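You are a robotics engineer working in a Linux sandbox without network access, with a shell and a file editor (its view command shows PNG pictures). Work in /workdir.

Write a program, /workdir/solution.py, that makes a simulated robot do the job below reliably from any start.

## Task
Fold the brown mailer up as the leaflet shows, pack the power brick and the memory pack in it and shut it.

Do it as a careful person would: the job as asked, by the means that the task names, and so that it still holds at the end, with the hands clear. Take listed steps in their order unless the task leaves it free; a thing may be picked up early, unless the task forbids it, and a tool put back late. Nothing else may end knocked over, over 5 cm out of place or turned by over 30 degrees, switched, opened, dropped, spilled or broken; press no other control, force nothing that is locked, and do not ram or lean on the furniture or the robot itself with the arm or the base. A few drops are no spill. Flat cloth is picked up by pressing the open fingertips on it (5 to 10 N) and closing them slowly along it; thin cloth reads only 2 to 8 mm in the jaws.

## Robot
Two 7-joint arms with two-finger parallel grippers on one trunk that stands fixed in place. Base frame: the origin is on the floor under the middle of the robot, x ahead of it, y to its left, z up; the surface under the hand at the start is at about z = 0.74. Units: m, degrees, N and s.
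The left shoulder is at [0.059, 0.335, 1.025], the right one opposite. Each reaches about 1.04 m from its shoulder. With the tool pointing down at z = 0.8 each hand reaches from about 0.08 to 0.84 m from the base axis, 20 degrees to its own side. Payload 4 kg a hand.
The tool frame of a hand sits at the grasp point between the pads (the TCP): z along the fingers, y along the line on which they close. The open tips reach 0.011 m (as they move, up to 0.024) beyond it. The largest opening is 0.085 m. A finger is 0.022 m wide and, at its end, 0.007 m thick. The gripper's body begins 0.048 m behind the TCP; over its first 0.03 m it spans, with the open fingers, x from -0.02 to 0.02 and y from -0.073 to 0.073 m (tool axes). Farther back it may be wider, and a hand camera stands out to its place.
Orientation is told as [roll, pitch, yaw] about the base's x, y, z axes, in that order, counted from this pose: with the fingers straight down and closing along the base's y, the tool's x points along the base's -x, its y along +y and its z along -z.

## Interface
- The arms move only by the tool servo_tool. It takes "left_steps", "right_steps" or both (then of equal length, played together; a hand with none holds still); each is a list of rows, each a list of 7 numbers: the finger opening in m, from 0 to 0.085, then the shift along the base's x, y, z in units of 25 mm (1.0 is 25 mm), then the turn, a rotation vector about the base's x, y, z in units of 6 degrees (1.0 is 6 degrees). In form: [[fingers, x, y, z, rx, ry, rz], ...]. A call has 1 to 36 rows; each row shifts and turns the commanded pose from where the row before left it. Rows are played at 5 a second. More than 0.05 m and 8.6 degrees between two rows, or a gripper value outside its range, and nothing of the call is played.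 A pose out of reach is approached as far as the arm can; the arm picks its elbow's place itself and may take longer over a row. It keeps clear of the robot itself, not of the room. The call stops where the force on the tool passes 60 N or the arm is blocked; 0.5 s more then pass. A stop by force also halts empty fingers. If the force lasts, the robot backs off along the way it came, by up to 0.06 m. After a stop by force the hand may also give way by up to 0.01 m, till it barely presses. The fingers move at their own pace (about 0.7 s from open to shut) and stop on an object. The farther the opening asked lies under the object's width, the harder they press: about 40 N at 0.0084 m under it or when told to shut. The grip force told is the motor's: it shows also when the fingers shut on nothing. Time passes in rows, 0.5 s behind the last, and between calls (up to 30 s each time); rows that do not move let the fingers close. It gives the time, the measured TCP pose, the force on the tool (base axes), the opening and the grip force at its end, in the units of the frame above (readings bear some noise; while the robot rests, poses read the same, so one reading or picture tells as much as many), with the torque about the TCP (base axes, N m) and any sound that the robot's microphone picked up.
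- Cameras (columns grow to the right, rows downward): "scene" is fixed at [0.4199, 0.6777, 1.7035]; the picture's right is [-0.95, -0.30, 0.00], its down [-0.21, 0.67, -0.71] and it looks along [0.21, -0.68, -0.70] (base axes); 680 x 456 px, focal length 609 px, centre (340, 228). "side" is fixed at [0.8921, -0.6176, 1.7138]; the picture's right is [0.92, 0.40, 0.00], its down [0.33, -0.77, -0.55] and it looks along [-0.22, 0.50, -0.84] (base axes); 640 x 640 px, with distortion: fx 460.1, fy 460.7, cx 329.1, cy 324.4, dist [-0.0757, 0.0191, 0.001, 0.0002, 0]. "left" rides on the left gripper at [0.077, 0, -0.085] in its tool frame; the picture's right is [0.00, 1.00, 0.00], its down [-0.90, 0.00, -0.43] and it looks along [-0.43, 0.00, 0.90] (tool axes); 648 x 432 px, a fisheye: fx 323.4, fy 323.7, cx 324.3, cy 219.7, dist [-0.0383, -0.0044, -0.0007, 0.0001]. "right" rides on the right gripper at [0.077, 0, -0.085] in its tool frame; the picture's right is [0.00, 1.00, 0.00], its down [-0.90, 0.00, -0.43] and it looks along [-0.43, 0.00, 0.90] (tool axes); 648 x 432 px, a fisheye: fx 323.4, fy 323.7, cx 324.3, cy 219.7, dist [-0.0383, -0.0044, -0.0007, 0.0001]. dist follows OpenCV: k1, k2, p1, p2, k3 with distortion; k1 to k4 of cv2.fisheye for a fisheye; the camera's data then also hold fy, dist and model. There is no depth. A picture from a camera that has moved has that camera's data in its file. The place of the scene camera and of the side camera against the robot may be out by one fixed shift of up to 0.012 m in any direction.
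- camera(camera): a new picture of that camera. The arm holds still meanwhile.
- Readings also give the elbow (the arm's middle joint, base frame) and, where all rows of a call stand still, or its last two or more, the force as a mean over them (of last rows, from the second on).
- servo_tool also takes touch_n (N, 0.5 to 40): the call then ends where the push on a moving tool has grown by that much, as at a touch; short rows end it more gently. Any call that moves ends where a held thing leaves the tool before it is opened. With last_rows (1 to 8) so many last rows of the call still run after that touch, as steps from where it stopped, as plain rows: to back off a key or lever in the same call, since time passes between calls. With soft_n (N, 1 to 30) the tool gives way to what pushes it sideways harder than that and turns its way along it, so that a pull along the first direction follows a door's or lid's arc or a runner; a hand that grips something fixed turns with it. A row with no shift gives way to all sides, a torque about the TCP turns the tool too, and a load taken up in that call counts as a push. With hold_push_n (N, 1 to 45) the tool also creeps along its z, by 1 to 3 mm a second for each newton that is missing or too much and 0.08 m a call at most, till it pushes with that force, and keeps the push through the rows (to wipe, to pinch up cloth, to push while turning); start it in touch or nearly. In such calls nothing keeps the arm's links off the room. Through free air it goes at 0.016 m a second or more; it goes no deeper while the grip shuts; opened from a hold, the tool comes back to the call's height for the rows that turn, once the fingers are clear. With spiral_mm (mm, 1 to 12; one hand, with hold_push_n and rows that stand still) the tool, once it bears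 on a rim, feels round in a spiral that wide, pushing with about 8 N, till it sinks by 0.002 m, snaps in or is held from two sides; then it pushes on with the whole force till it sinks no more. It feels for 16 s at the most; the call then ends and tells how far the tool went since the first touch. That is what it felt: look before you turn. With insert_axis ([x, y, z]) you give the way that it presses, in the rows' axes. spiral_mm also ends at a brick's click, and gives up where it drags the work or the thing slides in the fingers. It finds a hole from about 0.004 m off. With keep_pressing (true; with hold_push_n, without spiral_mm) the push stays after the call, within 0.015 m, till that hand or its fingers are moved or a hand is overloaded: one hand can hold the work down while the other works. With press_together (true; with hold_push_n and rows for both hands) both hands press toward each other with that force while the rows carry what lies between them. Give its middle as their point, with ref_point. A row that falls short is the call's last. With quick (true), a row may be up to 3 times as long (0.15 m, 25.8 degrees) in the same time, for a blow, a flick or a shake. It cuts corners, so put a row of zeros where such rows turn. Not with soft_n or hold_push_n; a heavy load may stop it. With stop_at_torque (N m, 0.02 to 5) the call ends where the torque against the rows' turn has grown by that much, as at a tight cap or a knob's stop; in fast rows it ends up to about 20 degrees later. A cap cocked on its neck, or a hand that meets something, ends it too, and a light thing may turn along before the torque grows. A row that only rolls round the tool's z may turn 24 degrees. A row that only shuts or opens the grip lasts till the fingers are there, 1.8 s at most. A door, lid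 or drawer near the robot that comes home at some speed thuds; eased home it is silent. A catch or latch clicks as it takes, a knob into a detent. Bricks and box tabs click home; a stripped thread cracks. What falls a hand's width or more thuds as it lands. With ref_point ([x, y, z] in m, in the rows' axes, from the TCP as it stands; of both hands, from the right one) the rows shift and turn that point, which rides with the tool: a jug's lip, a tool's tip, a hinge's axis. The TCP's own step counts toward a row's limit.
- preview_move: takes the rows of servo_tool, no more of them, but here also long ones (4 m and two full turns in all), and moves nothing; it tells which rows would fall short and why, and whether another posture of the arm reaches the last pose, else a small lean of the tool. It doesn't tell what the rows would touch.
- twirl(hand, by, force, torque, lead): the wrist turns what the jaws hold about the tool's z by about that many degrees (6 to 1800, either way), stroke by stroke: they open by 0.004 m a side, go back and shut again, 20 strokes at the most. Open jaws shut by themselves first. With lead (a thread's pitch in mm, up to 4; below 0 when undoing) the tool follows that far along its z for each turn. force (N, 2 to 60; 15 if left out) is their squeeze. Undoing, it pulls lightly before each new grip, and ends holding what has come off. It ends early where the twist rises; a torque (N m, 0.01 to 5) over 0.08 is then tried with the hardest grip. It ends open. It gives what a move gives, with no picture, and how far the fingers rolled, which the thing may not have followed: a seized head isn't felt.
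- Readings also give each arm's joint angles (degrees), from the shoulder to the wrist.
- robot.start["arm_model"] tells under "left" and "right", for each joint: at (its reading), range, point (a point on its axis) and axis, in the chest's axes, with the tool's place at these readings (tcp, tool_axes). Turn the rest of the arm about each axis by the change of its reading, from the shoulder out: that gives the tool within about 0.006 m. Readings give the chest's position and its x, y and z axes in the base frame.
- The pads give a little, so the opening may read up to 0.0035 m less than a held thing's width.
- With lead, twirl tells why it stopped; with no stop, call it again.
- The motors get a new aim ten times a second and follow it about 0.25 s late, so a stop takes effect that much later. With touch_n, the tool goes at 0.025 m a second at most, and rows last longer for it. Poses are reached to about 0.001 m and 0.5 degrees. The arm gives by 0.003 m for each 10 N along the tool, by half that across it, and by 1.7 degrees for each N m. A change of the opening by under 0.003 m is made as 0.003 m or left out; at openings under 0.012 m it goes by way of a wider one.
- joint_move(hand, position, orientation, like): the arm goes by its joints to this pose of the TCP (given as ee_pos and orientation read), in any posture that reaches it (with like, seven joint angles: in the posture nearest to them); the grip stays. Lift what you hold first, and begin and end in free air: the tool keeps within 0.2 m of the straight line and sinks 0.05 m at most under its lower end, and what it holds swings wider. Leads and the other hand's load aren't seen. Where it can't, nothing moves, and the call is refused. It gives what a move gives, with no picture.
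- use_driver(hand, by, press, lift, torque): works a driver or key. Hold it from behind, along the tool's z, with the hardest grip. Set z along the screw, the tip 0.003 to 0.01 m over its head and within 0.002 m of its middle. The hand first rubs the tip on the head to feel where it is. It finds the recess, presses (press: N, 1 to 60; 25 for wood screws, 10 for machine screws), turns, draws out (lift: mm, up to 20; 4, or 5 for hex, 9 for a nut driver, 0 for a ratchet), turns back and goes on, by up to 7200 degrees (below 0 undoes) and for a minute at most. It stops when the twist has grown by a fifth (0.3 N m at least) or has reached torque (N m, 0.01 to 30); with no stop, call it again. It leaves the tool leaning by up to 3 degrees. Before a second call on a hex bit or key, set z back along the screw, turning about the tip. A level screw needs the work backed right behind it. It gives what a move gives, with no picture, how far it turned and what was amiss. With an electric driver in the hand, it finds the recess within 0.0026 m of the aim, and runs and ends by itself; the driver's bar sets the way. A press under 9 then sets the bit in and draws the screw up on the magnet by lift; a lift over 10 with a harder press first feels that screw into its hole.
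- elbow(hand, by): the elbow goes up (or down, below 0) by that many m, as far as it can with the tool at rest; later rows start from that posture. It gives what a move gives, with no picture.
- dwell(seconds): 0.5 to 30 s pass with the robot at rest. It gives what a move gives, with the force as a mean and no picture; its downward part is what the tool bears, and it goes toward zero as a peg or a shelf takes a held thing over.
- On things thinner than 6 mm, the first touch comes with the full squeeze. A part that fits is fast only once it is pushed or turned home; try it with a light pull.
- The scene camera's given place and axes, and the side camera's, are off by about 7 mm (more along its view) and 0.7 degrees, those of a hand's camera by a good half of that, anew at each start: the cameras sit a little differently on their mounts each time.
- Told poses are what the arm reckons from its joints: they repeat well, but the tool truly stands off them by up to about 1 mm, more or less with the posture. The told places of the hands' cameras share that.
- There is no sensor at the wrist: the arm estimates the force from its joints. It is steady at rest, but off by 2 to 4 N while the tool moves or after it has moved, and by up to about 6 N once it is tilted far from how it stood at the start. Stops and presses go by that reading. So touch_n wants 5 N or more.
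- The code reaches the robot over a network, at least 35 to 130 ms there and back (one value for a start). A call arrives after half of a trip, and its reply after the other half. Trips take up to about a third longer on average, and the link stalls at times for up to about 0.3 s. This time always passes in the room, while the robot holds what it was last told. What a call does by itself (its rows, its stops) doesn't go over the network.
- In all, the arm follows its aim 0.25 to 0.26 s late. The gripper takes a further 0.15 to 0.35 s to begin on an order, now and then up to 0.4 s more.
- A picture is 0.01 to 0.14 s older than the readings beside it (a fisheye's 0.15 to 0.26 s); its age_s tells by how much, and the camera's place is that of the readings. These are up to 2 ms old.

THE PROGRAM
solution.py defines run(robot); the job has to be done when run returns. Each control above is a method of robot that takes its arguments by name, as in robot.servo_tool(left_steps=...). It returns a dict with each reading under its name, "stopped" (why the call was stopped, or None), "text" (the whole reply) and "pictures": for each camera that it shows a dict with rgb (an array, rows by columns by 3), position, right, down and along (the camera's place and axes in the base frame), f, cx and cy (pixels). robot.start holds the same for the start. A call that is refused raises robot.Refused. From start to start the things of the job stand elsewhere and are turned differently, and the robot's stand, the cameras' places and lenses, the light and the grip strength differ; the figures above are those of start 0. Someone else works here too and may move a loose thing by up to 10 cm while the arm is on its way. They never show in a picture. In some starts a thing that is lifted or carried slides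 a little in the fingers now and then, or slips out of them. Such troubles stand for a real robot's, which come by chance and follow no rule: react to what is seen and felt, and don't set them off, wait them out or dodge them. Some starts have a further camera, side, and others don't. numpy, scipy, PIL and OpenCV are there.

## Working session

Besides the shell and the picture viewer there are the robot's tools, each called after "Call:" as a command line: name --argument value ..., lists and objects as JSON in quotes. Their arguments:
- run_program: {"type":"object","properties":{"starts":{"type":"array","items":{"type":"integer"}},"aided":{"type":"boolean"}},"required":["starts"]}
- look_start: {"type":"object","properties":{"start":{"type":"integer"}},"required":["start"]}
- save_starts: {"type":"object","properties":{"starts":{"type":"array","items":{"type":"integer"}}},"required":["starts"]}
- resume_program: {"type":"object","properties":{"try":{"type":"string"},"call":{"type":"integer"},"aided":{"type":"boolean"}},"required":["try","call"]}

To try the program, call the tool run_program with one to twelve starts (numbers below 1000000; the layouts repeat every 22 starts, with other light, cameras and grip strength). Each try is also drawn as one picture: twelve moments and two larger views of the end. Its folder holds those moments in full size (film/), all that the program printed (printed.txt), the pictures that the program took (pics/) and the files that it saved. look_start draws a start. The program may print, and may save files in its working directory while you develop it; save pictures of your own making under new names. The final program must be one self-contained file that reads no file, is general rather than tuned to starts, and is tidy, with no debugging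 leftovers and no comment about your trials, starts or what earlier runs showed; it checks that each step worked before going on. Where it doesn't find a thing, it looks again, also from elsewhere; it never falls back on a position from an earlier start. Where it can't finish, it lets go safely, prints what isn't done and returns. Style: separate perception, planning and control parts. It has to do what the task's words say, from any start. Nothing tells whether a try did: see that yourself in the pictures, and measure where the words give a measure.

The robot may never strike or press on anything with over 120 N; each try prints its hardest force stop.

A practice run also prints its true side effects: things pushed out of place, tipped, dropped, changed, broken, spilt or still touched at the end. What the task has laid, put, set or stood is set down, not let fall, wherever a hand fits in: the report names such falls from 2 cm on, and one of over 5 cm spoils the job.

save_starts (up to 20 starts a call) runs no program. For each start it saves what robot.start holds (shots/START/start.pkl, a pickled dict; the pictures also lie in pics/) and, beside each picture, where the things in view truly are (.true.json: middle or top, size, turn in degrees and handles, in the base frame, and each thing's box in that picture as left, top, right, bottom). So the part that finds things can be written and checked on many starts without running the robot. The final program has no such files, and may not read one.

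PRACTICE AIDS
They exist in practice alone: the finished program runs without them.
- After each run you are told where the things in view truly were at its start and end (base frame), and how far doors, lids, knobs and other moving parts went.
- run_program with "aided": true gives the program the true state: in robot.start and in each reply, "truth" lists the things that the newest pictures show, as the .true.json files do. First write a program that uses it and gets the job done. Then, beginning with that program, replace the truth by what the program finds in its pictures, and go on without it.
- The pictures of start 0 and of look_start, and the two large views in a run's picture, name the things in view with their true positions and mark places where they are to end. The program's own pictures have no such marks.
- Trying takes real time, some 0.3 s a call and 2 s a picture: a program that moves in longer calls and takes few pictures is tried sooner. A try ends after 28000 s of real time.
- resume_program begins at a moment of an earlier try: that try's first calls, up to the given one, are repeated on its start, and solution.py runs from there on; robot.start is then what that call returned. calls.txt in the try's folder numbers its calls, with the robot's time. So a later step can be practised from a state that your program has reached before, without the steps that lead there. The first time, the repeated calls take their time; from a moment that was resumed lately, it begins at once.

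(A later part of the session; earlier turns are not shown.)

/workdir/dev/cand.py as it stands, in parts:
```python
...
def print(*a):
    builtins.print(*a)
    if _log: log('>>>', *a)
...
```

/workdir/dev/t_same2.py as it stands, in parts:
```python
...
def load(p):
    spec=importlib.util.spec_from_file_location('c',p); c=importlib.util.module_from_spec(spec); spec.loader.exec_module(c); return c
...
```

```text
truly, at the start (base frame, m): brown mailer middle [0.569, 0.202, 0.741], turned 179.0 degrees; power brick middle [0.679, 0.453, 0.752], turned 41.0 degrees; brown mailer inside top [0.569, 0.198, 0.743], turned 179.0 degrees; memory pack middle [0.586, -0.292, 0.749], turned 71.0 degrees; brown mailer tuck flap middle [0.563, -0.078, 0.741], turned to -0.0 degrees (shut 90.0, open 0.0); brown mailer lid middle [0.565, 0.012, 0.741], turned to -0.0 degrees (shut 90.0, open 0.0); brown mailer right lid wing middle [0.448, 0.014, 0.741], turned to 0.0 degrees (shut 90.0, open 0.0); brown mailer left lid wing middle [0.682, 0.009, 0.741], turned to 0.0 degrees (shut 90.0, open 0.0); brown mailer back wall middle [0.567, 0.106, 0.741], turned to -0.0 degrees (shut 90.0, open 0.0); brown mailer front wall middle [0.571, 0.297, 0.741], turned to 0.0 degrees (shut 90.0, open 0.0); brown mailer right front ear middle [0.444, 0.299, 0.741], turned to -0.0 degrees (shut 90.0, open 0.0); brown mailer right back ear middle [0.44, 0.11, 0.741], turned to 0.0 degrees (shut 90.0, open 0.0); brown mailer left back ear middle [0.695, 0.105, 0.741], turned to 0.0 degrees (shut 90.0, open 0.0); brown mailer left front ear middle [0.699, 0.293, 0.741], turned to -0.0 degrees (shut 90.0, open 0.0); brown mailer right outer wall middle [0.432, 0.205, 0.741], turned to 0.0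 degrees (shut 90.0, open 0.0); brown mailer right wall top middle [0.394, 0.206, 0.741], turned to 0.0 degrees (shut 90.0, open 0.0)
truly, at the end (base frame, m): brown mailer middle [0.553, 0.035, 0.741], turned -89.0 degrees; power brick middle [0.559, 0.051, 0.755], turned -179.0 degrees; brown mailer inside top [0.557, 0.035, 0.743], turned -89.0 degrees; memory pack middle [0.566, -0.018, 0.752], turned -173.0 degrees; brown mailer right wall top middle [0.555, -0.065, 0.809], turned to 91.1 degrees (shut 90.0, open 0.0); brown mailer left wall top middle [0.552, 0.135, 0.809], turned to 92.6 degrees (shut 90.0, open 0.0); brown mailer right front ear middle [0.521, -0.066, 0.775], turned to 89.5 degrees (shut 90.0, open 0.0); brown mailer left front ear middle [0.517, 0.135, 0.775], turned to 89.5 degrees (shut 90.0, open 0.0); brown mailer right outer wall middle [0.555, -0.069, 0.776], turned to 89.6 degrees (shut 90.0, open 0.0); brown mailer right lid wing middle [0.555, -0.056, 0.782], turned to 91.4 degrees (shut 90.0, open 0.0); brown mailer left outer wall middle [0.552, 0.138, 0.776], turned to 89.6 degrees (shut 90.0, open 0.0); brown mailer left lid wing middle [0.553, 0.127, 0.782], turned to 90.3 degrees (shut 90.0, open 0.0); brown mailer right inner wall middle [0.555, -0.061, 0.776], turned to 88.3 degrees (shut 90.0, open 0.0); brown mailer left inner wall middle [0.552, 0.131, 0.776], turned to 86.8 degrees (shut 90.0, open 0.0); brown mailer right back ear middle [0.588, -0.065, 0.774], turned to 89.6 degrees (shut 90.0, open 0.0); brown mailer left back ear middle [0.585, 0.136, 0.774], turned to 89.6 degrees (shut 90.0, open 0.0)
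truly, parts that move: brown mailer tuck flap turns from 90 (shut) to 0 (open) degrees: -0 at the start, -0 to 118 on the way, 88.6 at the end; brown mailer lid turns from 90 (shut) to 0 (open) degrees: -0 at the start, -2.6 to 91 on the way, 91 at the end; brown mailer right lid wing turns from 90 (shut) to 0 (open) degrees: 0 at the start, 0 to 157.7 on the way, 91.4 at the end; brown mailer left lid wing turns from 90 (shut) to 0 (open) degrees: 0 at the start, -1 to 155.5 on the way, 90.3 at the end; brown mailer back wall turns from 90 (shut) to 0 (open) degrees: -0 at the start, -0 to 136.9 on the way, 91.1 at the end; brown mailer front wall turns from 90 (shut) to 0 (open) degrees: 0 at the start, 0 to 135.3 on the way, 89.2 at the end; brown mailer right front ear turns from 90 (shut) to 0 (open) degrees: -0 at the start, -1.8 to 146.8 on the way, 89.5 at the end; brown mailer right back ear turns from 90 (shut) to 0 (open) degrees: 0 at the start, -1.1 to 148.7 on the way, 89.6 at the end
The mailer is folded, packed and shut.

start 181: the program ran to its end; ended at 1064 s after 419 calls; force stops 0; side effects: none; picture: runs/131_start181/film.png
truly, at the start (base frame, m): brown mailer middle [0.536, -0.106, 0.741], turned -113.0 degrees; power brick middle [0.656, 0.335, 0.752], turned -118.0 degrees; brown mailer inside top [0.54, -0.108, 0.743], turned -113.0 degrees; memory pack middle [0.634, -0.407, 0.749], turned 152.0 degrees; brown mailer right inner wall middle [0.454, -0.302, 0.741], turned to 0.0 degrees (shut 90.0, open 0.0); brown mailer right wall top middle [0.468, -0.268, 0.741], turned to 0.0 degrees (shut 90.0, open 0.0); brown mailer right back ear middle [0.573, -0.26, 0.741], turned to 0.0 degrees (shut 90.0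, open 0.0); brown mailer right outer wall middle [0.483, -0.233, 0.741], turned to 0.0 degrees (shut 90.0, open 0.0); brown mailer right lid wing middle [0.666, -0.288, 0.741], turned to 0.0 degrees (shut 90.0, open 0.0); brown mailer left front ear middle [0.498, 0.048, 0.741], turned to -0.0 degrees (shut 90.0, open 0.0); brown mailer left inner wall middle [0.618, 0.089, 0.741], turned to 0.0 degrees (shut 90.0, open 0.0); brown mailer right front ear middle [0.4, -0.188, 0.741], turned to -0.0 degrees (shut 90.0, open 0.0); brown mailer left wall top middle [0.603, 0.055, 0.741], turned to 0.0 degrees (shut 90.0, open 0.0); brown mailer left outer wall middle [0.589, 0.02, 0.741], turned to 0.0 degrees (shut 90.0, open 0.0); brown mailer back wall middle [0.624, -0.143, 0.741], turned to -0.0 degrees (shut 90.0, open 0.0); brown mailer lid middle [0.711, -0.18, 0.741], turned to -0.0 degrees (shut 90.0, open 0.0)
truly, at the end (base frame, m): brown mailer middle [0.554, 0.035, 0.741], turned -89.0 degrees; power brick middle [0.563, 0.051, 0.755], turned 1.0 degrees; brown mailer left wall top middle [0.552, 0.135, 0.809], turned to 92.6 degrees (shut 90.0, open 0.0); brown mailer right wall top middle [0.556, -0.066, 0.809], turned to 90.7 degrees (shut 90.0, open 0.0); brown mailer left front ear middle [0.518, 0.134, 0.775], turned to 89.5 degrees (shut 90.0, open 0.0); brown mailer right front ear middle [0.521, -0.066, 0.775], turned to 89.5 degrees (shut 90.0, open 0.0); brown mailer left outer wall middle [0.552, 0.138, 0.776], turned to 89.6 degrees (shut 90.0, open 0.0); brown mailer left lid wing middle [0.553, 0.126, 0.782], turned to 91.5 degrees (shut 90.0, open 0.0); brown mailer right outer wall middle [0.556, -0.069, 0.776], turned to 89.6 degrees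 (shut 90.0, open 0.0); brown mailer right lid wing middle [0.556, -0.056, 0.782], turned to 92.8 degrees (shut 90.0, open 0.0); brown mailer left inner wall middle [0.552, 0.131, 0.776], turned to 86.8 degrees (shut 90.0, open 0.0); brown mailer right inner wall middle [0.555, -0.062, 0.776], turned to 88.7 degrees (shut 90.0, open 0.0); brown mailer left back ear middle [0.586, 0.135, 0.774], turned to 89.6 degrees (shut 90.0, open 0.0); brown mailer lid middle [0.554, 0.035, 0.808], turned to 90.7 degrees (shut 90.0, open 0.0); brown mailer front wall middle [0.492, 0.034, 0.775], turned to 89.3 degrees (shut 90.0, open 0.0); brown mailer tuck flap middle [0.495, 0.034, 0.775], turned to 89.0 degrees (shut 90.0, open 0.0)
truly, parts that move: brown mailer right inner wall turns from 90 (shut) to 0 (open) degrees: 0 at the start, 0 to 107.6 on the way, 88.7 at the end; brown mailer right wall top turns from 90 (shut) to 0 (open) degrees: 0 at the start, 0 to 98.4 on the way, 90.7 at the end; brown mailer right back ear turns from 90 (shut) to 0 (open) degrees: 0 at the start, -1 to 146.5 on the way, 89.6 at the end; brown mailer right outer wall turns from 90 (shut) to 0 (open) degrees: 0 at the start, 0 to 93.4 on the way, 89.6 at the end; brown mailer right lid wing turns from 90 (shut) to 0 (open) degrees: 0 at the start, 0 to 158.8 on the way, 92.8 at the end; brown mailer left front ear turns from 90 (shut) to 0 (open) degrees: -0 at the start, -2.1 to 149 on the way, 89.5 at the end; brown mailer left inner wall turns from 90 (shut) to 0 (open) degrees: 0 at the start, 0 to 109.2 on the way, 86.8 at the end; brown mailer right front ear turns from 90 (shut) to 0 (open) degrees: -0 at the start, -2.1 to 147.8 on the way, 89.5 at the end
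The mailer is folded, packed and shut.

start 182: the program ran to its end; ended at 1122 s after 434 calls; force stops 0; side effects: none; picture: runs/131_start182/film.png
truly, at the start (base frame, m): brown mailer middle [0.483, 0.045, 0.741], turned -122.0 degrees; power brick middle [0.698, 0.312, 0.752], turned 180.0 degrees; brown mailer inside top [0.486, 0.042, 0.743], turned -122.0 degrees; memory pack middle [0.569, -0.351, 0.749], turned 84.0 degrees; brown mailer left front ear middle [0.47, 0.203, 0.741], turned to -0.0 degrees (shut 90.0, open 0.0); brown mailer left wall top middle [0.575, 0.193, 0.741], turned to 0.0 degrees (shut 90.0, open 0.0); brown mailer left outer wall middle [0.555, 0.161, 0.741], turned to 0.0 degrees (shut 90.0, open 0.0); brown mailer left inner wall middle [0.595, 0.224, 0.741], turned to 0.0 degrees (shut 90.0, open 0.0); brown mailer front wall middle [0.402, 0.095, 0.741], turned to 0.0 degrees (shut 90.0, open 0.0); brown mailer left back ear middle [0.63, 0.103, 0.741], turned to 0.0 degrees (shut 90.0, open 0.0); brown mailer right back ear middle [0.495, -0.113, 0.741], turned to 0.0 degrees (shut 90.0, open 0.0); brown mailer right lid wing middle [0.582, -0.156, 0.741], turned to 0.0 degrees (shut 90.0, open 0.0); brown mailer right inner wall middle [0.371, -0.135, 0.741], turned to 0.0 degrees (shut 90.0, open 0.0); brown mailer right wall top middle [0.39, -0.104, 0.741], turned to 0.0 degrees (shut 90.0, open 0.0); brown mailer right outer wall middle [0.41, -0.072, 0.741], turned to 0.0 degrees (shut 90.0, open 0.0); brown mailer back wall middle [0.564, -0.006, 0.741], turned to -0.0 degrees (shut 90.0, open 0.0)
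truly, at the end (base frame, m): brown mailer middle [0.551, 0.034, 0.741], turned -90.0 degrees; power brick middle [0.556, 0.05, 0.755], turned 0.0 degrees; brown mailer inside top [0.555, 0.034, 0.743], turned -90.0 degrees; memory pack middle [0.563, -0.019, 0.752], turned -175.0 degrees; brown mailer right wall top middle [0.55, -0.067, 0.809], turned to 92.3 degrees (shut 90.0, open 0.0); brown mailer left wall top middle [0.551, 0.134, 0.809], turned to 92.4 degrees (shut 90.0, open 0.0); brown mailer right front ear middle [0.516, -0.066, 0.775], turned to 89.5 degrees (shut 90.0, open 0.0); brown mailer left front ear middle [0.517, 0.134, 0.775], turned to 89.5 degrees (shut 90.0, open 0.0); brown mailer right outer wall middle [0.55, -0.07, 0.776], turned to 89.6 degrees (shut 90.0, open 0.0); brown mailer right lid wing middle [0.551, -0.058, 0.782], turned to 91.5 degrees (shut 90.0, open 0.0); brown mailer right inner wall middle [0.55, -0.063, 0.776], turned to 87.1 degrees (shut 90.0, open 0.0); brown mailer left outer wall middle [0.551, 0.137, 0.776], turned to 89.6 degrees (shut 90.0, open 0.0); brown mailer left lid wing middle [0.552, 0.125, 0.782], turned to 92.0 degrees (shut 90.0, open 0.0); brown mailer left inner wall middle [0.551, 0.13, 0.776], turned to 87.0 degrees (shut 90.0, open 0.0); brown mailer right back ear middle [0.583, -0.067, 0.774], turned to 89.6 degrees (shut 90.0, open 0.0); brown mailer left back ear middle [0.585, 0.134, 0.774], turned to 89.6 degrees (shut 90.0, open 0.0)
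truly, parts that move: brown mailer left front ear turns from 90 (shut) to 0 (open) degrees: -0 at the start, -2 to 149.7 on the way, 89.5 at the end; brown mailer left wall top turns from 90 (shut) to 0 (open) degrees: 0 at the start, 0 to 98.4 on the way, 92.4 at the end; brown mailer left outer wall turns from 90 (shut) to 0 (open) degrees: 0 at the start, -0.1 to 90.4 on the way, 89.6 at the end; brown mailer left inner wall turns from 90 (shut) to 0 (open) degrees: 0 at the start, 0 to 109.2 on the way, 87 at the end; brown mailer front wall turns from 90 (shut) to 0 (open) degrees: 0 at the start, 0 to 135.4 on the way, 89.2 at the end; brown mailer left back ear turns from 90 (shut) to 0 (open) degrees: 0 at the start, -3.7 to 152.6 on the way, 89.6 at the end; brown mailer right back ear turns from 90 (shut) to 0 (open) degrees: 0 at the start, -1.1 to 146.8 on the way, 89.6 at the end; brown mailer right lid wing turns from 90 (shut) to 0 (open) degrees: 0 at the start, -0.9 to 157.9 on the way, 91.5 at the end
The mailer is folded, packed and shut.

start 183: the program ran to its end; ended at 1052 s after 405 calls; force stops 0; side effects: none; picture: runs/131_start183/film.png
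truly, at the start (base frame, m): brown mailer middle [0.597, -0.017, 0.741], turned -84.0 degrees; power brick middle [0.829, 0.24, 0.752], turned 134.0 degrees; brown mailer inside top [0.601, -0.016, 0.743], turned -84.0 degrees; memory pack middle [0.737, -0.381, 0.749], turned -16.0 degrees; brown mailer right front ear middle [0.516, -0.153, 0.741], turned to -0.0 degrees (shut 90.0, open 0.0); brown mailer right inner wall middle [0.619, -0.227, 0.741], turned to 0.0 degrees (shut 90.0, open 0.0); brown mailer right wall top middle [0.615, -0.19, 0.741], turned to 0.0 degrees (shut 90.0, open 0.0); brown mailer right outer wall middle [0.611, -0.153, 0.741], turned to 0.0 degrees (shut 90.0, open 0.0); brown mailer front wall middle [0.502, -0.026, 0.741], turned to 0.0 degrees (shut 90.0, open 0.0); brown mailer right back ear middle [0.704, -0.134, 0.741], turned to 0.0 degrees (shut 90.0, open 0.0); brown mailer back wall middle [0.692, -0.007, 0.741], turned to -0.0 degrees (shut 90.0, open 0.0); brown mailer right lid wing middle [0.798, -0.114, 0.741], turned to 0.0 degrees (shut 90.0, open 0.0); brown mailer left front ear middle [0.49, 0.101, 0.741], turned to -0.0 degrees (shut 90.0, open 0.0)
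truly, at the end (base frame, m): brown mailer middle [0.567, 0.035, 0.741], turned -90.0 degrees; power brick middle [0.574, 0.051, 0.755], turned -180.0 degrees; brown mailer inside top [0.571, 0.035, 0.743], turned -90.0 degrees; memory pack middle [0.579, -0.019, 0.752], turned 5.0 degrees; brown mailer right wall top middle [0.568, -0.065, 0.809], turned to 92.1 degrees (shut 90.0, open 0.0); brown mailer left wall top middle [0.566, 0.135, 0.809], turned to 92.8 degrees (shut 90.0, open 0.0); brown mailer right front ear middle [0.533, -0.065, 0.775], turned to 89.5 degrees (shut 90.0, open 0.0); brown mailer left front ear middle [0.532, 0.135, 0.775], turned to 89.5 degrees (shut 90.0, open 0.0); brown mailer right outer wall middle [0.568, -0.068, 0.776], turned to 89.6 degrees (shut 90.0, open 0.0); brown mailer right lid wing middle [0.568, -0.056, 0.782], turned to 91.1 degrees (shut 90.0, open 0.0); brown mailer left outer wall middle [0.566, 0.139, 0.776], turned to 89.6 degrees (shut 90.0, open 0.0); brown mailer right inner wall middle [0.568, -0.061, 0.776], turned to 87.3 degrees (shut 90.0, open 0.0); brown mailer left lid wing middle [0.567, 0.126, 0.782], turned to 92.1 degrees (shut 90.0, open 0.0); brown mailer left inner wall middle [0.566, 0.132, 0.776], turned to 86.6 degrees (shut 90.0, open 0.0); brown mailer right back ear middle [0.601, -0.065, 0.774], turned to 89.6 degrees (shut 90.0, open 0.0); brown mailer left back ear middle [0.6, 0.136, 0.774], turned to 89.6 degrees (shut 90.0, open 0.0)
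truly, parts that move: brown mailer right front ear turns from 90 (shut) to 0 (open) degrees: -0 at the start, -2.2 to 147.6 on the way, 89.5 at the end; brown mailer right inner wall turns from 90 (shut) to 0 (open) degrees: 0 at the start, 0 to 109.8 on the way, 87.3 at the end; brown mailer right wall top turns from 90 (shut) to 0 (open) degrees: 0 at the start, 0 to 98.7 on the way, 92.1 at the end; brown mailer right outer wall turns from 90 (shut) to 0 (open) degrees: 0 at the start, 0 to 93.3 on the way, 89.6 at the end; brown mailer front wall turns from 90 (shut) to 0 (open) degrees: 0 at the start, 0 to 135.5 on the way, 89.2 at the end; brown mailer right back ear turns from 90 (shut) to 0 (open) degrees: 0 at the start, -1.1 to 147.5 on the way, 89.6 at the end; brown mailer back wall turns from 90 (shut) to 0 (open) degrees: -0 at the start, -0 to 136.9 on the way, 91.1 at the end; brown mailer right lid wing turns from 90 (shut) to 0 (open) degrees: 0 at the start, 0 to 158.2 on the way, 91.1 at the end
The mailer is folded, packed and shut.
```

```bash
cd /workdir && ls runs/131_start172 runs/131_start172/film | head -40; cat runs/131_start1*/printed.txt | sort | uniq -c; python - <<'E'
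from PIL import Image
im=Image.open('/workdir/runs/131_start172/film.png'); print(im.size)
E
```

```text
runs/131_start172:
calls.txt
film
film.png
pics
printed.txt
solution.py

runs/131_start172/film:
00_0s.png
01_49s.png
02_87s.png
03_138s.png
04_179s.png
05_258s.png
06_328s.png
07_463s.png
08_581s.png
09_809s.png
10_953s.png
11_1100s.png
     12 The mailer is folded, packed and shut.
(1280, 1000)
```

View /workdir/runs/131_start178/film.png

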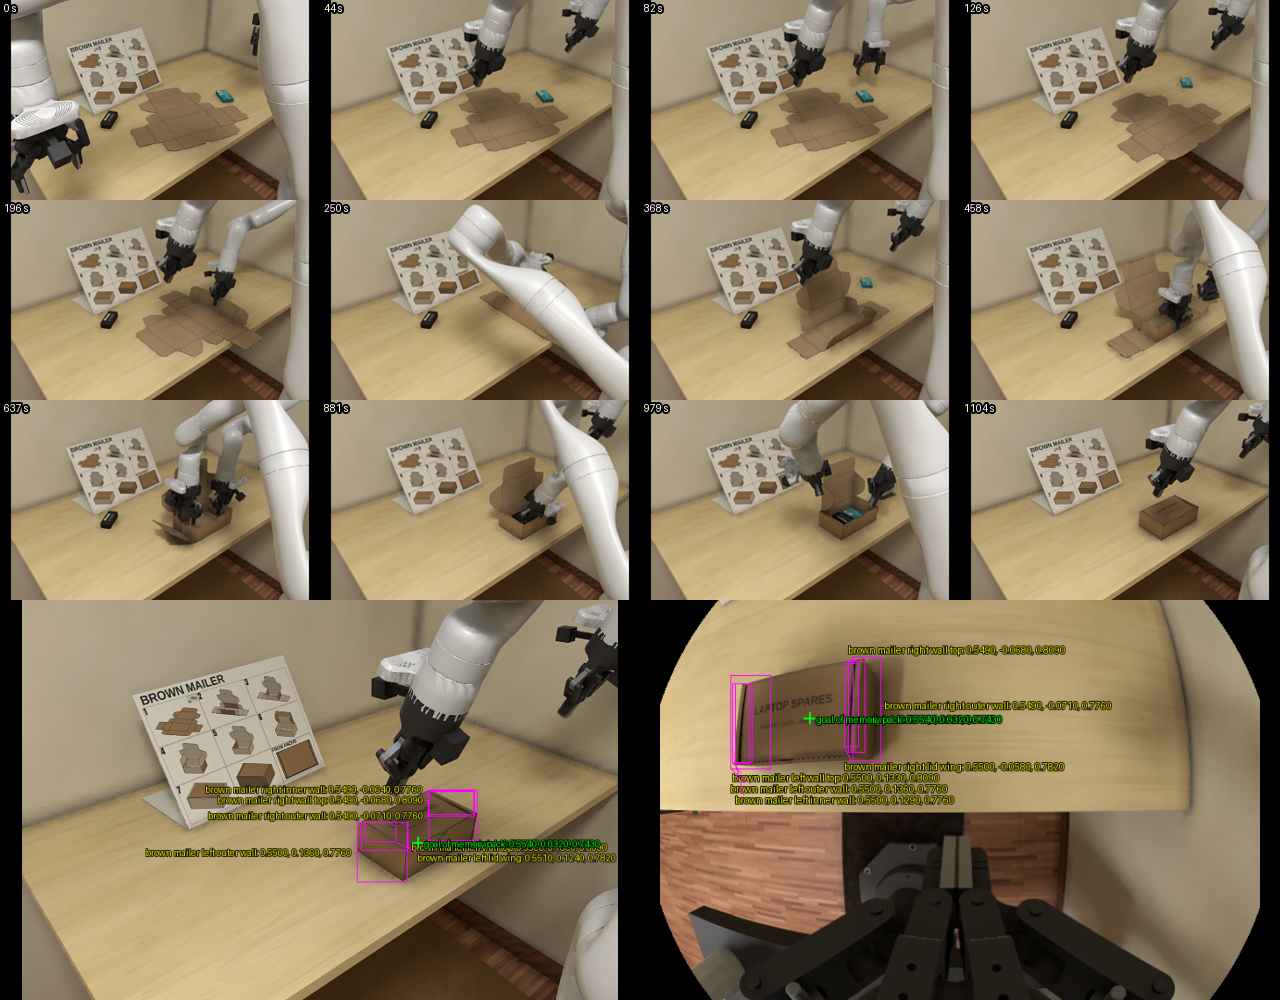

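```bash
cd /workdir && python - <<'E'
import glob, json, numpy as np, sys
from PIL import Image, ImageDraw
sheet=Image.new('RGB',(4*400,3*300))
for i,s in enumerate(range(172,184)):
    p=sorted(glob.glob(f'runs/131_start{s}/pics/*_left.png'))[-1]
    c=json.load(open(p[:-4]+'.json')); im=Image.open(p).convert('RGB')
    d=np.array([0.553,0.035,0.78])-np.array(c['position']); x,y,z=(d@np.array(c[k]) for k in('right','down','along'))
    r=np.hypot(x,y); t=np.arctan2(r,z); u,v=c['cx']+c['f']*t*x/r,c['cy']+c['f']*t*y/r
    tile=im.crop((int(u-120),int(v-90),int(u+120),int(v+90))).resize((400,300),Image.LANCZOS)
    ImageDraw.Draw(tile).text((5,5),str(s),fill=(255,0,0)); sheet.paste(tile,(i%4*400,i//4*300))
sheet.save('dev/ends_131.png')
E
cmp solution.py runs/131_start183/solution.py && echo same
```

```text
same
```

View /workdir/dev/ends_131.png

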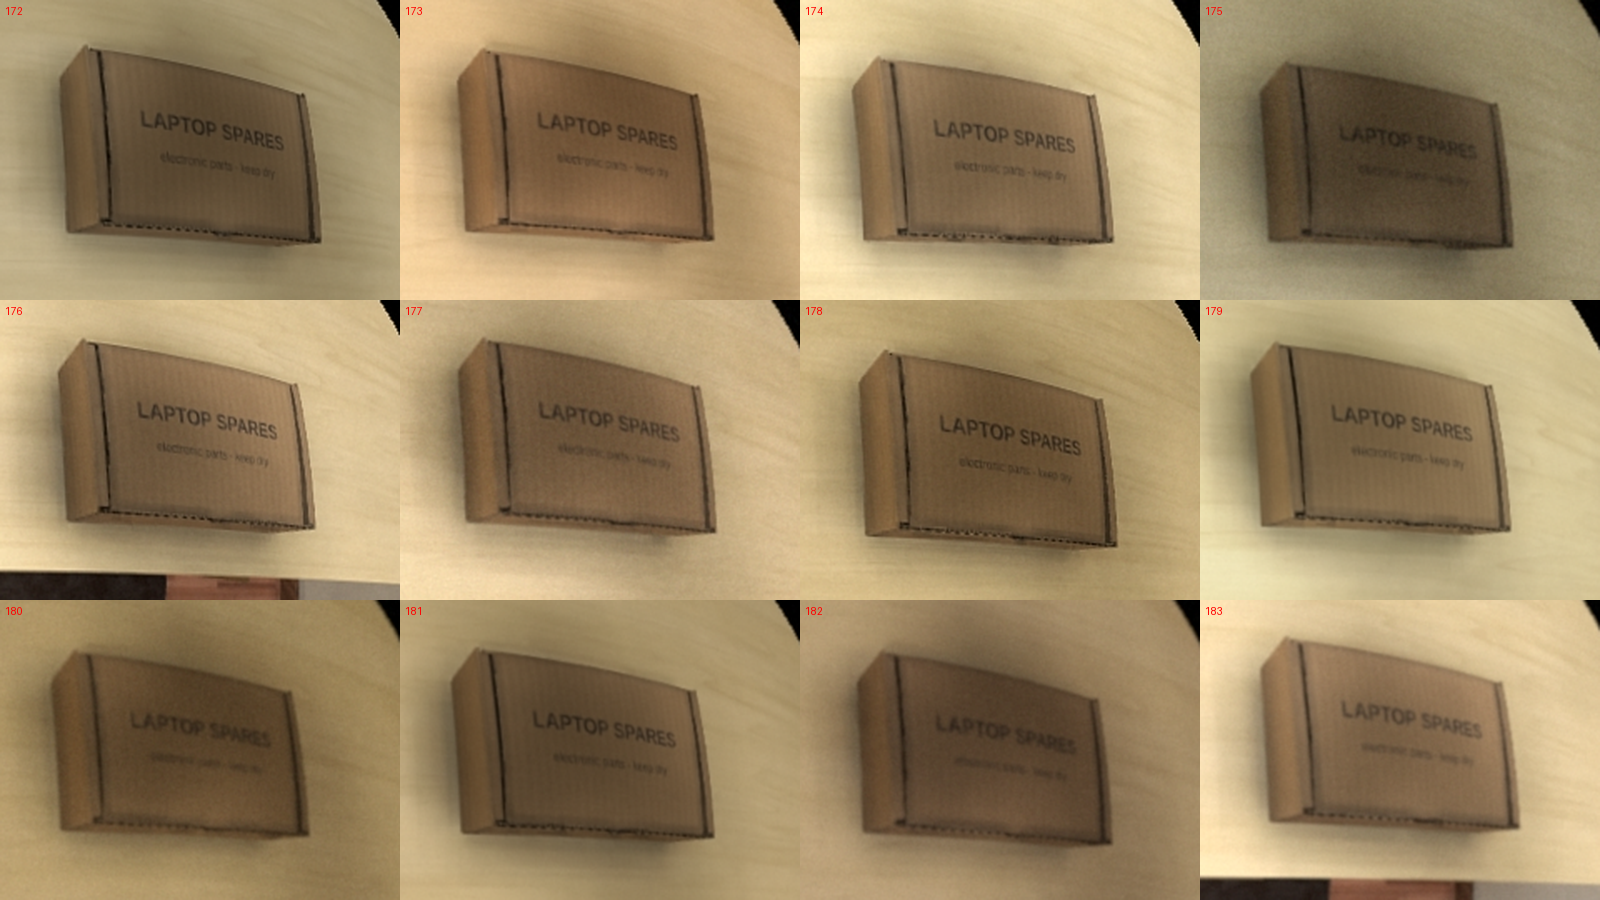

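```bash
cd /workdir && python - <<'E'
import glob
from PIL import Image
ps=sorted(glob.glob('runs/131_start181/pics/*_right.png'))[-4:-1]
sheet=Image.new('RGB',(3*432,288))
for i,p in enumerate(ps): sheet.paste(Image.open(p).convert('RGB').resize((432,288)),(432*i,0))
sheet.save('dev/m181.png'); print(ps)
E
```

```text
['runs/131_start181/pics/438_right.png', 'runs/131_start181/pics/453_right.png', 'runs/131_start181/pics/458_right.png']
```

View /workdir/dev/m181.png

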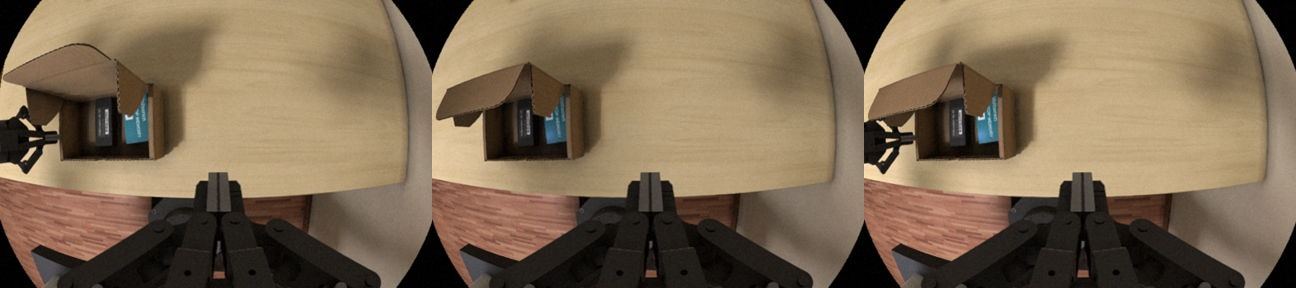

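Call:
run_program --starts '[184,185,186,187,188,189,190,191,192,193]'

```text
start 184: the program ran to its end; ended at 1122 s after 447 calls; force stops 0; side effects: none; picture: runs/132_start184/film.png
truly, at the start (base frame, m): brown mailer middle [0.56, 0.138, 0.741], turned -127.0 degrees; power brick middle [0.789, 0.353, 0.752], turned 98.0 degrees; brown mailer inside top [0.563, 0.136, 0.743], turned -127.0 degrees; memory pack middle [0.716, -0.258, 0.749], turned -50.0 degrees; brown mailer right back ear middle [0.558, -0.02, 0.741], turned to 0.0 degrees (shut 90.0, open 0.0); brown mailer right lid wing middle [0.64, -0.07, 0.741], turned to 0.0 degrees (shut 90.0, open 0.0); brown mailer right inner wall middle [0.432, -0.03, 0.741], turned to 0.0 degrees (shut 90.0, open 0.0); brown mailer right wall top middle [0.454, -0.001, 0.741], turned to 0.0 degrees (shut 90.0, open 0.0); brown mailer right outer wall middle [0.477, 0.029, 0.741], turned to 0.0 degrees (shut 90.0, open 0.0); brown mailer back wall middle [0.636, 0.081, 0.741], turned to -0.0 degrees (shut 90.0, open 0.0); brown mailer lid middle [0.711, 0.024, 0.741], turned to -0.0 degrees (shut 90.0, open 0.0); brown mailer right front ear middle [0.408, 0.094, 0.741], turned to -0.0 degrees (shut 90.0, open 0.0); brown mailer tuck flap middle [0.783, -0.031, 0.741], turned to -0.0 degrees (shut 90.0, open 0.0); brown mailer front wall middle [0.484, 0.196, 0.741], turned to 0.0 degrees (shut 90.0, open 0.0); brown mailer left lid wing middle [0.782, 0.117, 0.741], turned to 0.0 degrees (shut 90.0, open 0.0); brown mailer left back ear middle [0.712, 0.183, 0.741], turned to 0.0 degrees (shut 90.0, open 0.0)
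truly, at the end (base frame, m): brown mailer middle [0.549, 0.036, 0.741], turned -90.0 degrees; power brick middle [0.557, 0.052, 0.755], turned -179.0 degrees; memory pack middle [0.56, -0.019, 0.752], turned 5.0 degrees; brown mailer left wall top middle [0.55, 0.136, 0.809], turned to 92.8 degrees (shut 90.0, open 0.0); brown mailer right wall top middle [0.549, -0.064, 0.809], turned to 91.9 degrees (shut 90.0, open 0.0); brown mailer left front ear middle [0.516, 0.136, 0.775], turned to 89.5 degrees (shut 90.0, open 0.0); brown mailer right front ear middle [0.515, -0.064, 0.775], turned to 89.5 degrees (shut 90.0, open 0.0); brown mailer left outer wall middle [0.55, 0.14, 0.776], turned to 89.6 degrees (shut 90.0, open 0.0); brown mailer right outer wall middle [0.549, -0.068, 0.776], turned to 89.6 degrees (shut 90.0, open 0.0); brown mailer left lid wing middle [0.551, 0.127, 0.782], turned to 92.1 degrees (shut 90.0, open 0.0); brown mailer right lid wing middle [0.55, -0.055, 0.782], turned to 91.4 degrees (shut 90.0, open 0.0); brown mailer left inner wall middle [0.55, 0.132, 0.776], turned to 86.6 degrees (shut 90.0, open 0.0); brown mailer right inner wall middle [0.549, -0.06, 0.776], turned to 87.5 degrees (shut 90.0, open 0.0); brown mailer left back ear middle [0.583, 0.136, 0.774], turned to 89.6 degrees (shut 90.0, open 0.0); brown mailer right back ear middle [0.582, -0.064, 0.774], turned to 89.6 degrees (shut 90.0, open 0.0); brown mailer lid middle [0.55, 0.036, 0.807], turned to 91.1 degrees (shut 90.0, open 0.0)
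truly, parts that move: brown mailer right back ear turns from 90 (shut) to 0 (open) degrees: 0 at the start, -1.1 to 148 on the way, 89.6 at the end; brown mailer right lid wing turns from 90 (shut) to 0 (open) degrees: 0 at the start, -0.9 to 157.6 on the way, 91.4 at the end; brown mailer right inner wall turns from 90 (shut) to 0 (open) degrees: 0 at the start, 0 to 108.5 on the way, 87.5 at the end; brown mailer right wall top turns from 90 (shut) to 0 (open) degrees: 0 at the start, 0 to 98.1 on the way, 91.9 at the end; brown mailer right outer wall turns from 90 (shut) to 0 (open) degrees: 0 at the start, 0 to 93.1 on the way, 89.6 at the end; brown mailer back wall turns from 90 (shut) to 0 (open) degrees: -0 at the start, -0 to 137.1 on the way, 91.1 at the end; brown mailer lid turns from 90 (shut) to 0 (open) degrees: -0 at the start, -2.9 to 91.1 on the way, 91.1 at the end; brown mailer right front ear turns from 90 (shut) to 0 (open) degrees: -0 at the start, -2.8 to 148.8 on the way, 89.5 at the end
The mailer is folded, packed and shut.

start 185: the program ran to its end; ended at 1126 s after 444 calls; force stops 0; side effects: none; picture: runs/132_start185/film.png
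truly, at the start (base frame, m): brown mailer middle [0.446, -0.004, 0.741], turned -76.0 degrees; power brick middle [0.637, 0.251, 0.752], turned -157.0 degrees; brown mailer inside top [0.45, -0.003, 0.743], turned -76.0 degrees; memory pack middle [0.629, -0.268, 0.749], turned 5.0 degrees; brown mailer right wall top middle [0.489, -0.174, 0.741], turned to 0.0 degrees (shut 90.0, open 0.0); brown mailer right inner wall middle [0.497, -0.209, 0.741], turned to 0.0 degrees (shut 90.0, open 0.0); brown mailer right outer wall middle [0.48, -0.137, 0.741], turned to 0.0 degrees (shut 90.0, open 0.0); brown mailer right back ear middle [0.568, -0.105, 0.741], turned to 0.0 degrees (shut 90.0, open 0.0); brown mailer right front ear middle [0.386, -0.151, 0.741], turned to -0.0 degrees (shut 90.0, open 0.0); brown mailer right lid wing middle [0.659, -0.072, 0.741], turned to 0.0 degrees (shut 90.0, open 0.0); brown mailer back wall middle [0.539, 0.019, 0.741], turned to -0.0 degrees (shut 90.0, open 0.0); brown mailer left outer wall middle [0.413, 0.129, 0.741], turned to 0.0 degrees (shut 90.0, open 0.0); brown mailer left wall top middle [0.404, 0.166, 0.741], turned to 0.0 degrees (shut 90.0, open 0.0); brown mailer front wall middle [0.354, -0.027, 0.741], turned to 0.0 degrees (shut 90.0, open 0.0); brown mailer left back ear middle [0.507, 0.142, 0.741], turned to 0.0 degrees (shut 90.0, open 0.0); brown mailer left inner wall middle [0.395, 0.201, 0.741], turned to 0.0 degrees (shut 90.0, open 0.0)
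truly, at the end (base frame, m): brown mailer middle [0.559, 0.049, 0.741], turned -88.0 degrees; power brick middle [0.566, 0.065, 0.755], turned 2.0 degrees; brown mailer inside top [0.563, 0.049, 0.743], turned -88.0 degrees; memory pack middle [0.571, -0.006, 0.752], turned -175.0 degrees; brown mailer left wall top middle [0.557, 0.149, 0.809], turned to 92.6 degrees (shut 90.0, open 0.0); brown mailer right wall top middle [0.562, -0.051, 0.809], turned to 92.6 degrees (shut 90.0, open 0.0); brown mailer right front ear middle [0.528, -0.052, 0.775], turned to 89.5 degrees (shut 90.0, open 0.0); brown mailer left front ear middle [0.522, 0.148, 0.775], turned to 89.5 degrees (shut 90.0, open 0.0); brown mailer left outer wall middle [0.557, 0.152, 0.776], turned to 89.6 degrees (shut 90.0, open 0.0); brown mailer left lid wing middle [0.558, 0.141, 0.782], turned to 90.5 degrees (shut 90.0, open 0.0); brown mailer right outer wall middle [0.562, -0.055, 0.776], turned to 89.6 degrees (shut 90.0, open 0.0); brown mailer right lid wing middle [0.563, -0.043, 0.782], turned to 90.5 degrees (shut 90.0, open 0.0); brown mailer left inner wall middle [0.557, 0.145, 0.776], turned to 86.8 degrees (shut 90.0, open 0.0); brown mailer right inner wall middle [0.562, -0.048, 0.776], turned to 86.8 degrees (shut 90.0, open 0.0); brown mailer left back ear middle [0.59, 0.15, 0.774], turned to 89.6 degrees (shut 90.0, open 0.0); brown mailer right back ear middle [0.596, -0.05, 0.774], turned to 89.6 degrees (shut 90.0, open 0.0)
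truly, parts that move: brown mailer right wall top turns from 90 (shut) to 0 (open) degrees: 0 at the start, -0.1 to 98.6 on the way, 92.6 at the end; brown mailer right inner wall turns from 90 (shut) to 0 (open) degrees: 0 at the start, -0.1 to 107.6 on the way, 86.8 at the end; brown mailer right outer wall turns from 90 (shut) to 0 (open) degrees: 0 at the start, 0 to 93.2 on the way, 89.6 at the end; brown mailer right back ear turns from 90 (shut) to 0 (open) degrees: 0 at the start, -1.1 to 147.9 on the way, 89.6 at the end; brown mailer right front ear turns from 90 (shut) to 0 (open) degrees: -0 at the start, -2.4 to 149.5 on the way, 89.5 at the end; brown mailer right lid wing turns from 90 (shut) to 0 (open) degrees: 0 at the start, 0 to 156.9 on the way, 90.5 at the end; brown mailer back wall turns from 90 (shut) to 0 (open) degrees: -0 at the start, -0 to 137.1 on the way, 91.1 at the end; brown mailer left outer wall turns from 90 (shut) to 0 (open) degrees: 0 at the start, -0.1 to 90.4 on the way, 89.6 at the end
The mailer is folded, packed and shut.

start 186: the program ran to its end; ended at 1205 s after 474 calls; force stops 0; side effects: none; picture: runs/132_start186/film.png
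truly, at the start (base frame, m): brown mailer middle [0.574, -0.013, 0.741], turned 121.0 degrees; power brick middle [0.669, 0.404, 0.752], turned -76.0 degrees; brown mailer inside top [0.571, -0.015, 0.743], turned 121.0 degrees; memory pack middle [0.831, -0.333, 0.749], turned 69.0 degrees; brown mailer right inner wall middle [0.465, 0.168, 0.741], turned to 0.0 degrees (shut 90.0, open 0.0); brown mailer right wall top middle [0.484, 0.137, 0.741], turned to 0.0 degrees (shut 90.0, open 0.0); brown mailer right outer wall middle [0.503, 0.105, 0.741], turned to 0.0 degrees (shut 90.0, open 0.0); brown mailer right front ear middle [0.589, 0.145, 0.741], turned to -0.0 degrees (shut 90.0, open 0.0); brown mailer left lid wing middle [0.472, -0.212, 0.741], turned to 0.0 degrees (shut 90.0, open 0.0); brown mailer right back ear middle [0.428, 0.047, 0.741], turned to 0.0 degrees (shut 90.0, open 0.0); brown mailer left back ear middle [0.559, -0.171, 0.741], turned to 0.0 degrees (shut 90.0, open 0.0); brown mailer lid middle [0.412, -0.111, 0.741], turned to -0.0 degrees (shut 90.0, open 0.0); brown mailer back wall middle [0.492, -0.063, 0.741], turned to -0.0 degrees (shut 90.0, open 0.0); brown mailer front wall middle [0.656, 0.036, 0.741], turned to 0.0 degrees (shut 90.0, open 0.0); brown mailer left outer wall middle [0.645, -0.131, 0.741], turned to -0.0 degrees (shut 90.0, open 0.0); brown mailer left wall top middle [0.664, -0.163, 0.741], turned to 0.0 degrees (shut 90.0, open 0.0)
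truly, at the end (base frame, m): brown mailer middle [0.555, 0.037, 0.741], turned -89.0 degrees; power brick middle [0.56, 0.053, 0.755], turned 1.0 degrees; brown mailer inside top [0.559, 0.037, 0.743], turned -89.0 degrees; memory pack middle [0.567, -0.018, 0.752], turned -174.0 degrees; brown mailer left wall top middle [0.553, 0.137, 0.809], turned to 92.8 degrees (shut 90.0, open 0.0); brown mailer right wall top middle [0.557, -0.063, 0.809], turned to 92.1 degrees (shut 90.0, open 0.0); brown mailer right front ear middle [0.523, -0.064, 0.775], turned to 89.5 degrees (shut 90.0, open 0.0); brown mailer left front ear middle [0.519, 0.136, 0.775], turned to 89.5 degrees (shut 90.0, open 0.0); brown mailer left outer wall middle [0.553, 0.14, 0.776], turned to 89.6 degrees (shut 90.0, open 0.0); brown mailer left lid wing middle [0.554, 0.128, 0.782], turned to 91.1 degrees (shut 90.0, open 0.0); brown mailer right outer wall middle [0.558, -0.067, 0.776], turned to 89.6 degrees (shut 90.0, open 0.0); brown mailer right lid wing middle [0.558, -0.054, 0.782], turned to 92.1 degrees (shut 90.0, open 0.0); brown mailer left inner wall middle [0.553, 0.133, 0.776], turned to 86.5 degrees (shut 90.0, open 0.0); brown mailer right inner wall middle [0.557, -0.06, 0.776], turned to 87.3 degrees (shut 90.0, open 0.0); brown mailer left back ear middle [0.586, 0.138, 0.774], turned to 89.6 degrees (shut 90.0, open 0.0); brown mailer right back ear middle [0.591, -0.063, 0.774], turned to 89.6 degrees (shut 90.0, open 0.0)
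truly, parts that move: brown mailer right inner wall turns from 90 (shut) to 0 (open) degrees: 0 at the start, 0 to 108.6 on the way, 87.3 at the end; brown mailer right wall top turns from 90 (shut) to 0 (open) degrees: 0 at the start, 0 to 98.7 on the way, 92.1 at the end; brown mailer right outer wall turns from 90 (shut) to 0 (open) degrees: 0 at the start, 0 to 93.3 on the way, 89.6 at the end; brown mailer right front ear turns from 90 (shut) to 0 (open) degrees: -0 at the start, -1.2 to 148.3 on the way, 89.5 at the end; brown mailer left lid wing turns from 90 (shut) to 0 (open) degrees: 0 at the start, -1.1 to 157.3 on the way, 91.1 at the end; brown mailer right back ear turns from 90 (shut) to 0 (open) degrees: 0 at the start, -1.1 to 145.9 on the way, 89.6 at the end; brown mailer left back ear turns from 90 (shut) to 0 (open) degrees: 0 at the start, -3.7 to 153.6 on the way, 89.6 at the end; brown mailer lid turns from 90 (shut) to 0 (open) degrees: -0 at the start, -3.1 to 90.6 on the way, 90.6 at the end
The mailer is folded, packed and shut.

start 187: the program ran to its end; ended at 1075 s after 424 calls; force stops 0; side effects: none; picture: runs/132_start187/film.png
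truly, at the start (base frame, m): brown mailer middle [0.599, 0.021, 0.741], turned -81.0 degrees; power brick middle [0.644, 0.355, 0.752], turned -165.0 degrees; brown mailer inside top [0.603, 0.022, 0.743], turned -81.0 degrees; memory pack middle [0.923, -0.275, 0.749], turned -131.0 degrees; brown mailer left inner wall middle [0.564, 0.23, 0.741], turned to 0.0 degrees (shut 90.0, open 0.0); brown mailer left wall top middle [0.57, 0.193, 0.741], turned to 0.0 degrees (shut 90.0, open 0.0); brown mailer left front ear middle [0.485, 0.131, 0.741], turned to -0.0 degrees (shut 90.0, open 0.0); brown mailer left outer wall middle [0.576, 0.157, 0.741], turned to 0.0 degrees (shut 90.0, open 0.0); brown mailer left back ear middle [0.671, 0.162, 0.741], turned to 0.0 degrees (shut 90.0, open 0.0); brown mailer right front ear middle [0.526, -0.12, 0.741], turned to -0.0 degrees (shut 90.0, open 0.0); brown mailer right inner wall middle [0.633, -0.188, 0.741], turned to 0.0 degrees (shut 90.0, open 0.0); brown mailer front wall middle [0.505, 0.005, 0.741], turned to 0.0 degrees (shut 90.0, open 0.0); brown mailer right wall top middle [0.627, -0.152, 0.741], turned to 0.0 degrees (shut 90.0, open 0.0); brown mailer right outer wall middle [0.621, -0.115, 0.741], turned to 0.0 degrees (shut 90.0, open 0.0); brown mailer left lid wing middle [0.767, 0.168, 0.741], turned to 0.0 degrees (shut 90.0, open 0.0); brown mailer back wall middle [0.693, 0.036, 0.741], turned to -0.0 degrees (shut 90.0, open 0.0)
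truly, at the end (base frame, m): brown mailer middle [0.565, 0.037, 0.741], turned -89.0 degrees; power brick middle [0.572, 0.053, 0.755], turned -179.0 degrees; brown mailer inside top [0.569, 0.037, 0.743], turned -89.0 degrees; memory pack middle [0.575, -0.017, 0.752], turned -175.0 degrees; brown mailer left wall top middle [0.563, 0.137, 0.809], turned to 92.7 degrees (shut 90.0, open 0.0); brown mailer right wall top middle [0.568, -0.063, 0.809], turned to 93.1 degrees (shut 90.0, open 0.0); brown mailer left front ear middle [0.528, 0.136, 0.775], turned to 89.5 degrees (shut 90.0, open 0.0); brown mailer right front ear middle [0.533, -0.064, 0.775], turned to 89.5 degrees (shut 90.0, open 0.0); brown mailer left outer wall middle [0.563, 0.141, 0.776], turned to 89.6 degrees (shut 90.0, open 0.0); brown mailer left lid wing middle [0.564, 0.128, 0.782], turned to 92.7 degrees (shut 90.0, open 0.0); brown mailer right outer wall middle [0.568, -0.066, 0.776], turned to 89.6 degrees (shut 90.0, open 0.0); brown mailer right lid wing middle [0.568, -0.054, 0.782], turned to 91.8 degrees (shut 90.0, open 0.0); brown mailer left inner wall middle [0.563, 0.133, 0.776], turned to 86.7 degrees (shut 90.0, open 0.0); brown mailer right inner wall middle [0.567, -0.059, 0.776], turned to 86.3 degrees (shut 90.0, open 0.0); brown mailer left back ear middle [0.596, 0.138, 0.774], turned to 89.6 degrees (shut 90.0, open 0.0); brown mailer right back ear middle [0.601, -0.062, 0.774], turned to 89.6 degrees (shut 90.0, open 0.0)
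truly, parts that move: brown mailer left inner wall turns from 90 (shut) to 0 (open) degrees: 0 at the start, 0 to 109.7 on the way, 86.7 at the end; brown mailer left wall top turns from 90 (shut) to 0 (open) degrees: 0 at the start, 0 to 98.7 on the way, 92.7 at the end; brown mailer left front ear turns from 90 (shut) to 0 (open) degrees: -0 at the start, -1.2 to 149.9 on the way, 89.5 at the end; brown mailer left outer wall turns from 90 (shut) to 0 (open) degrees: 0 at the start, -0.1 to 90.4 on the way, 89.6 at the end; brown mailer left back ear turns from 90 (shut) to 0 (open) degrees: 0 at the start, -3.7 to 153.2 on the way, 89.6 at the end; brown mailer right front ear turns from 90 (shut) to 0 (open) degrees: -0 at the start, -1.2 to 147.5 on the way, 89.5 at the end; brown mailer right inner wall turns from 90 (shut) to 0 (open) degrees: 0 at the start, 0 to 104.3 on the way, 86.3 at the end; brown mailer front wall turns from 90 (shut) to 0 (open) degrees: 0 at the start, 0 to 134.8 on the way, 89.2 at the end
The mailer is folded, packed and shut.

start 188: the program ran to its end; ended at 1130 s after 437 calls; force stops 0; side effects: none; picture: runs/132_start188/film.png
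truly, at the start (base frame, m): brown mailer middle [0.523, 0.04, 0.741], turned -88.0 degrees; power brick middle [0.686, 0.352, 0.752], turned -131.0 degrees; brown mailer inside top [0.527, 0.04, 0.743], turned -88.0 degrees; memory pack middle [0.709, -0.197, 0.749], turned -4.0 degrees; brown mailer right wall top middle [0.529, -0.135, 0.741], turned to 0.0 degrees (shut 90.0, open 0.0); brown mailer right inner wall middle [0.53, -0.172, 0.741], turned to 0.0 degrees (shut 90.0, open 0.0); brown mailer right outer wall middle [0.528, -0.098, 0.741], turned to 0.0 degrees (shut 90.0, open 0.0); brown mailer right front ear middle [0.433, -0.091, 0.741], turned to -0.0 degrees (shut 90.0, open 0.0); brown mailer right back ear middle [0.621, -0.085, 0.741], turned to 0.0 degrees (shut 90.0, open 0.0); brown mailer left wall top middle [0.518, 0.215, 0.741], turned to 0.0 degrees (shut 90.0, open 0.0); brown mailer left outer wall middle [0.519, 0.177, 0.741], turned to 0.0 degrees (shut 90.0, open 0.0); brown mailer left inner wall middle [0.517, 0.251, 0.741], turned to 0.0 degrees (shut 90.0, open 0.0); brown mailer left front ear middle [0.425, 0.164, 0.741], turned to -0.0 degrees (shut 90.0, open 0.0); brown mailer left back ear middle [0.614, 0.17, 0.741], turned to 0.0 degrees (shut 90.0, open 0.0); brown mailer front wall middle [0.428, 0.037, 0.741], turned to 0.0 degrees (shut 90.0, open 0.0); brown mailer right lid wing middle [0.717, -0.072, 0.741], turned to 0.0 degrees (shut 90.0, open 0.0)
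truly, at the end (base frame, m): brown mailer middle [0.55, 0.038, 0.741], turned -90.0 degrees; power brick middle [0.556, 0.052, 0.755], turned 2.0 degrees; brown mailer inside top [0.554, 0.038, 0.743], turned -90.0 degrees; memory pack middle [0.562, -0.017, 0.752], turned -176.0 degrees; brown mailer right wall top middle [0.55, -0.062, 0.809], turned to 92.6 degrees (shut 90.0, open 0.0); brown mailer left wall top middle [0.551, 0.138, 0.809], turned to 92.7 degrees (shut 90.0, open 0.0); brown mailer right front ear middle [0.516, -0.062, 0.775], turned to 89.5 degrees (shut 90.0, open 0.0); brown mailer left front ear middle [0.516, 0.138, 0.775], turned to 89.5 degrees (shut 90.0, open 0.0); brown mailer right outer wall middle [0.55, -0.066, 0.776], turned to 89.6 degrees (shut 90.0, open 0.0); brown mailer right lid wing middle [0.551, -0.054, 0.782], turned to 91.1 degrees (shut 90.0, open 0.0); brown mailer left outer wall middle [0.551, 0.141, 0.776], turned to 89.6 degrees (shut 90.0, open 0.0); brown mailer left lid wing middle [0.551, 0.129, 0.782], turned to 92.0 degrees (shut 90.0, open 0.0); brown mailer right inner wall middle [0.55, -0.059, 0.776], turned to 86.8 degrees (shut 90.0, open 0.0); brown mailer left inner wall middle [0.551, 0.134, 0.776], turned to 86.7 degrees (shut 90.0, open 0.0); brown mailer right back ear middle [0.583, -0.063, 0.774], turned to 89.6 degrees (shut 90.0, open 0.0); brown mailer left back ear middle [0.584, 0.138, 0.774], turned to 89.6 degrees (shut 90.0, open 0.0)
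truly, parts that move: brown mailer right wall top turns from 90 (shut) to 0 (open) degrees: 0 at the start, 0 to 98.5 on the way, 92.6 at the end; brown mailer right inner wall turns from 90 (shut) to 0 (open) degrees: 0 at the start, 0 to 108.9 on the way, 86.8 at the end; brown mailer right outer wall turns from 90 (shut) to 0 (open) degrees: 0 at the start, 0 to 93 on the way, 89.6 at the end; brown mailer right front ear turns from 90 (shut) to 0 (open) degrees: -0 at the start, -2.6 to 146.1 on the way, 89.5 at the end; brown mailer right back ear turns from 90 (shut) to 0 (open) degrees: 0 at the start, -1.1 to 146.7 on the way, 89.6 at the end; brown mailer left wall top turns from 90 (shut) to 0 (open) degrees: 0 at the start, 0 to 99 on the way, 92.7 at the end; brown mailer left outer wall turns from 90 (shut) to 0 (open) degrees: 0 at the start, -0.1 to 90.4 on the way, 89.6 at the end; brown mailer left inner wall turns from 90 (shut) to 0 (open) degrees: 0 at the start, 0 to 108.8 on the way, 86.7 at the end
The mailer is folded, packed and shut.

start 189: the program ran to its end; ended at 1077 s after 414 calls; force stops 0; side effects: none; picture: runs/132_start189/film.png
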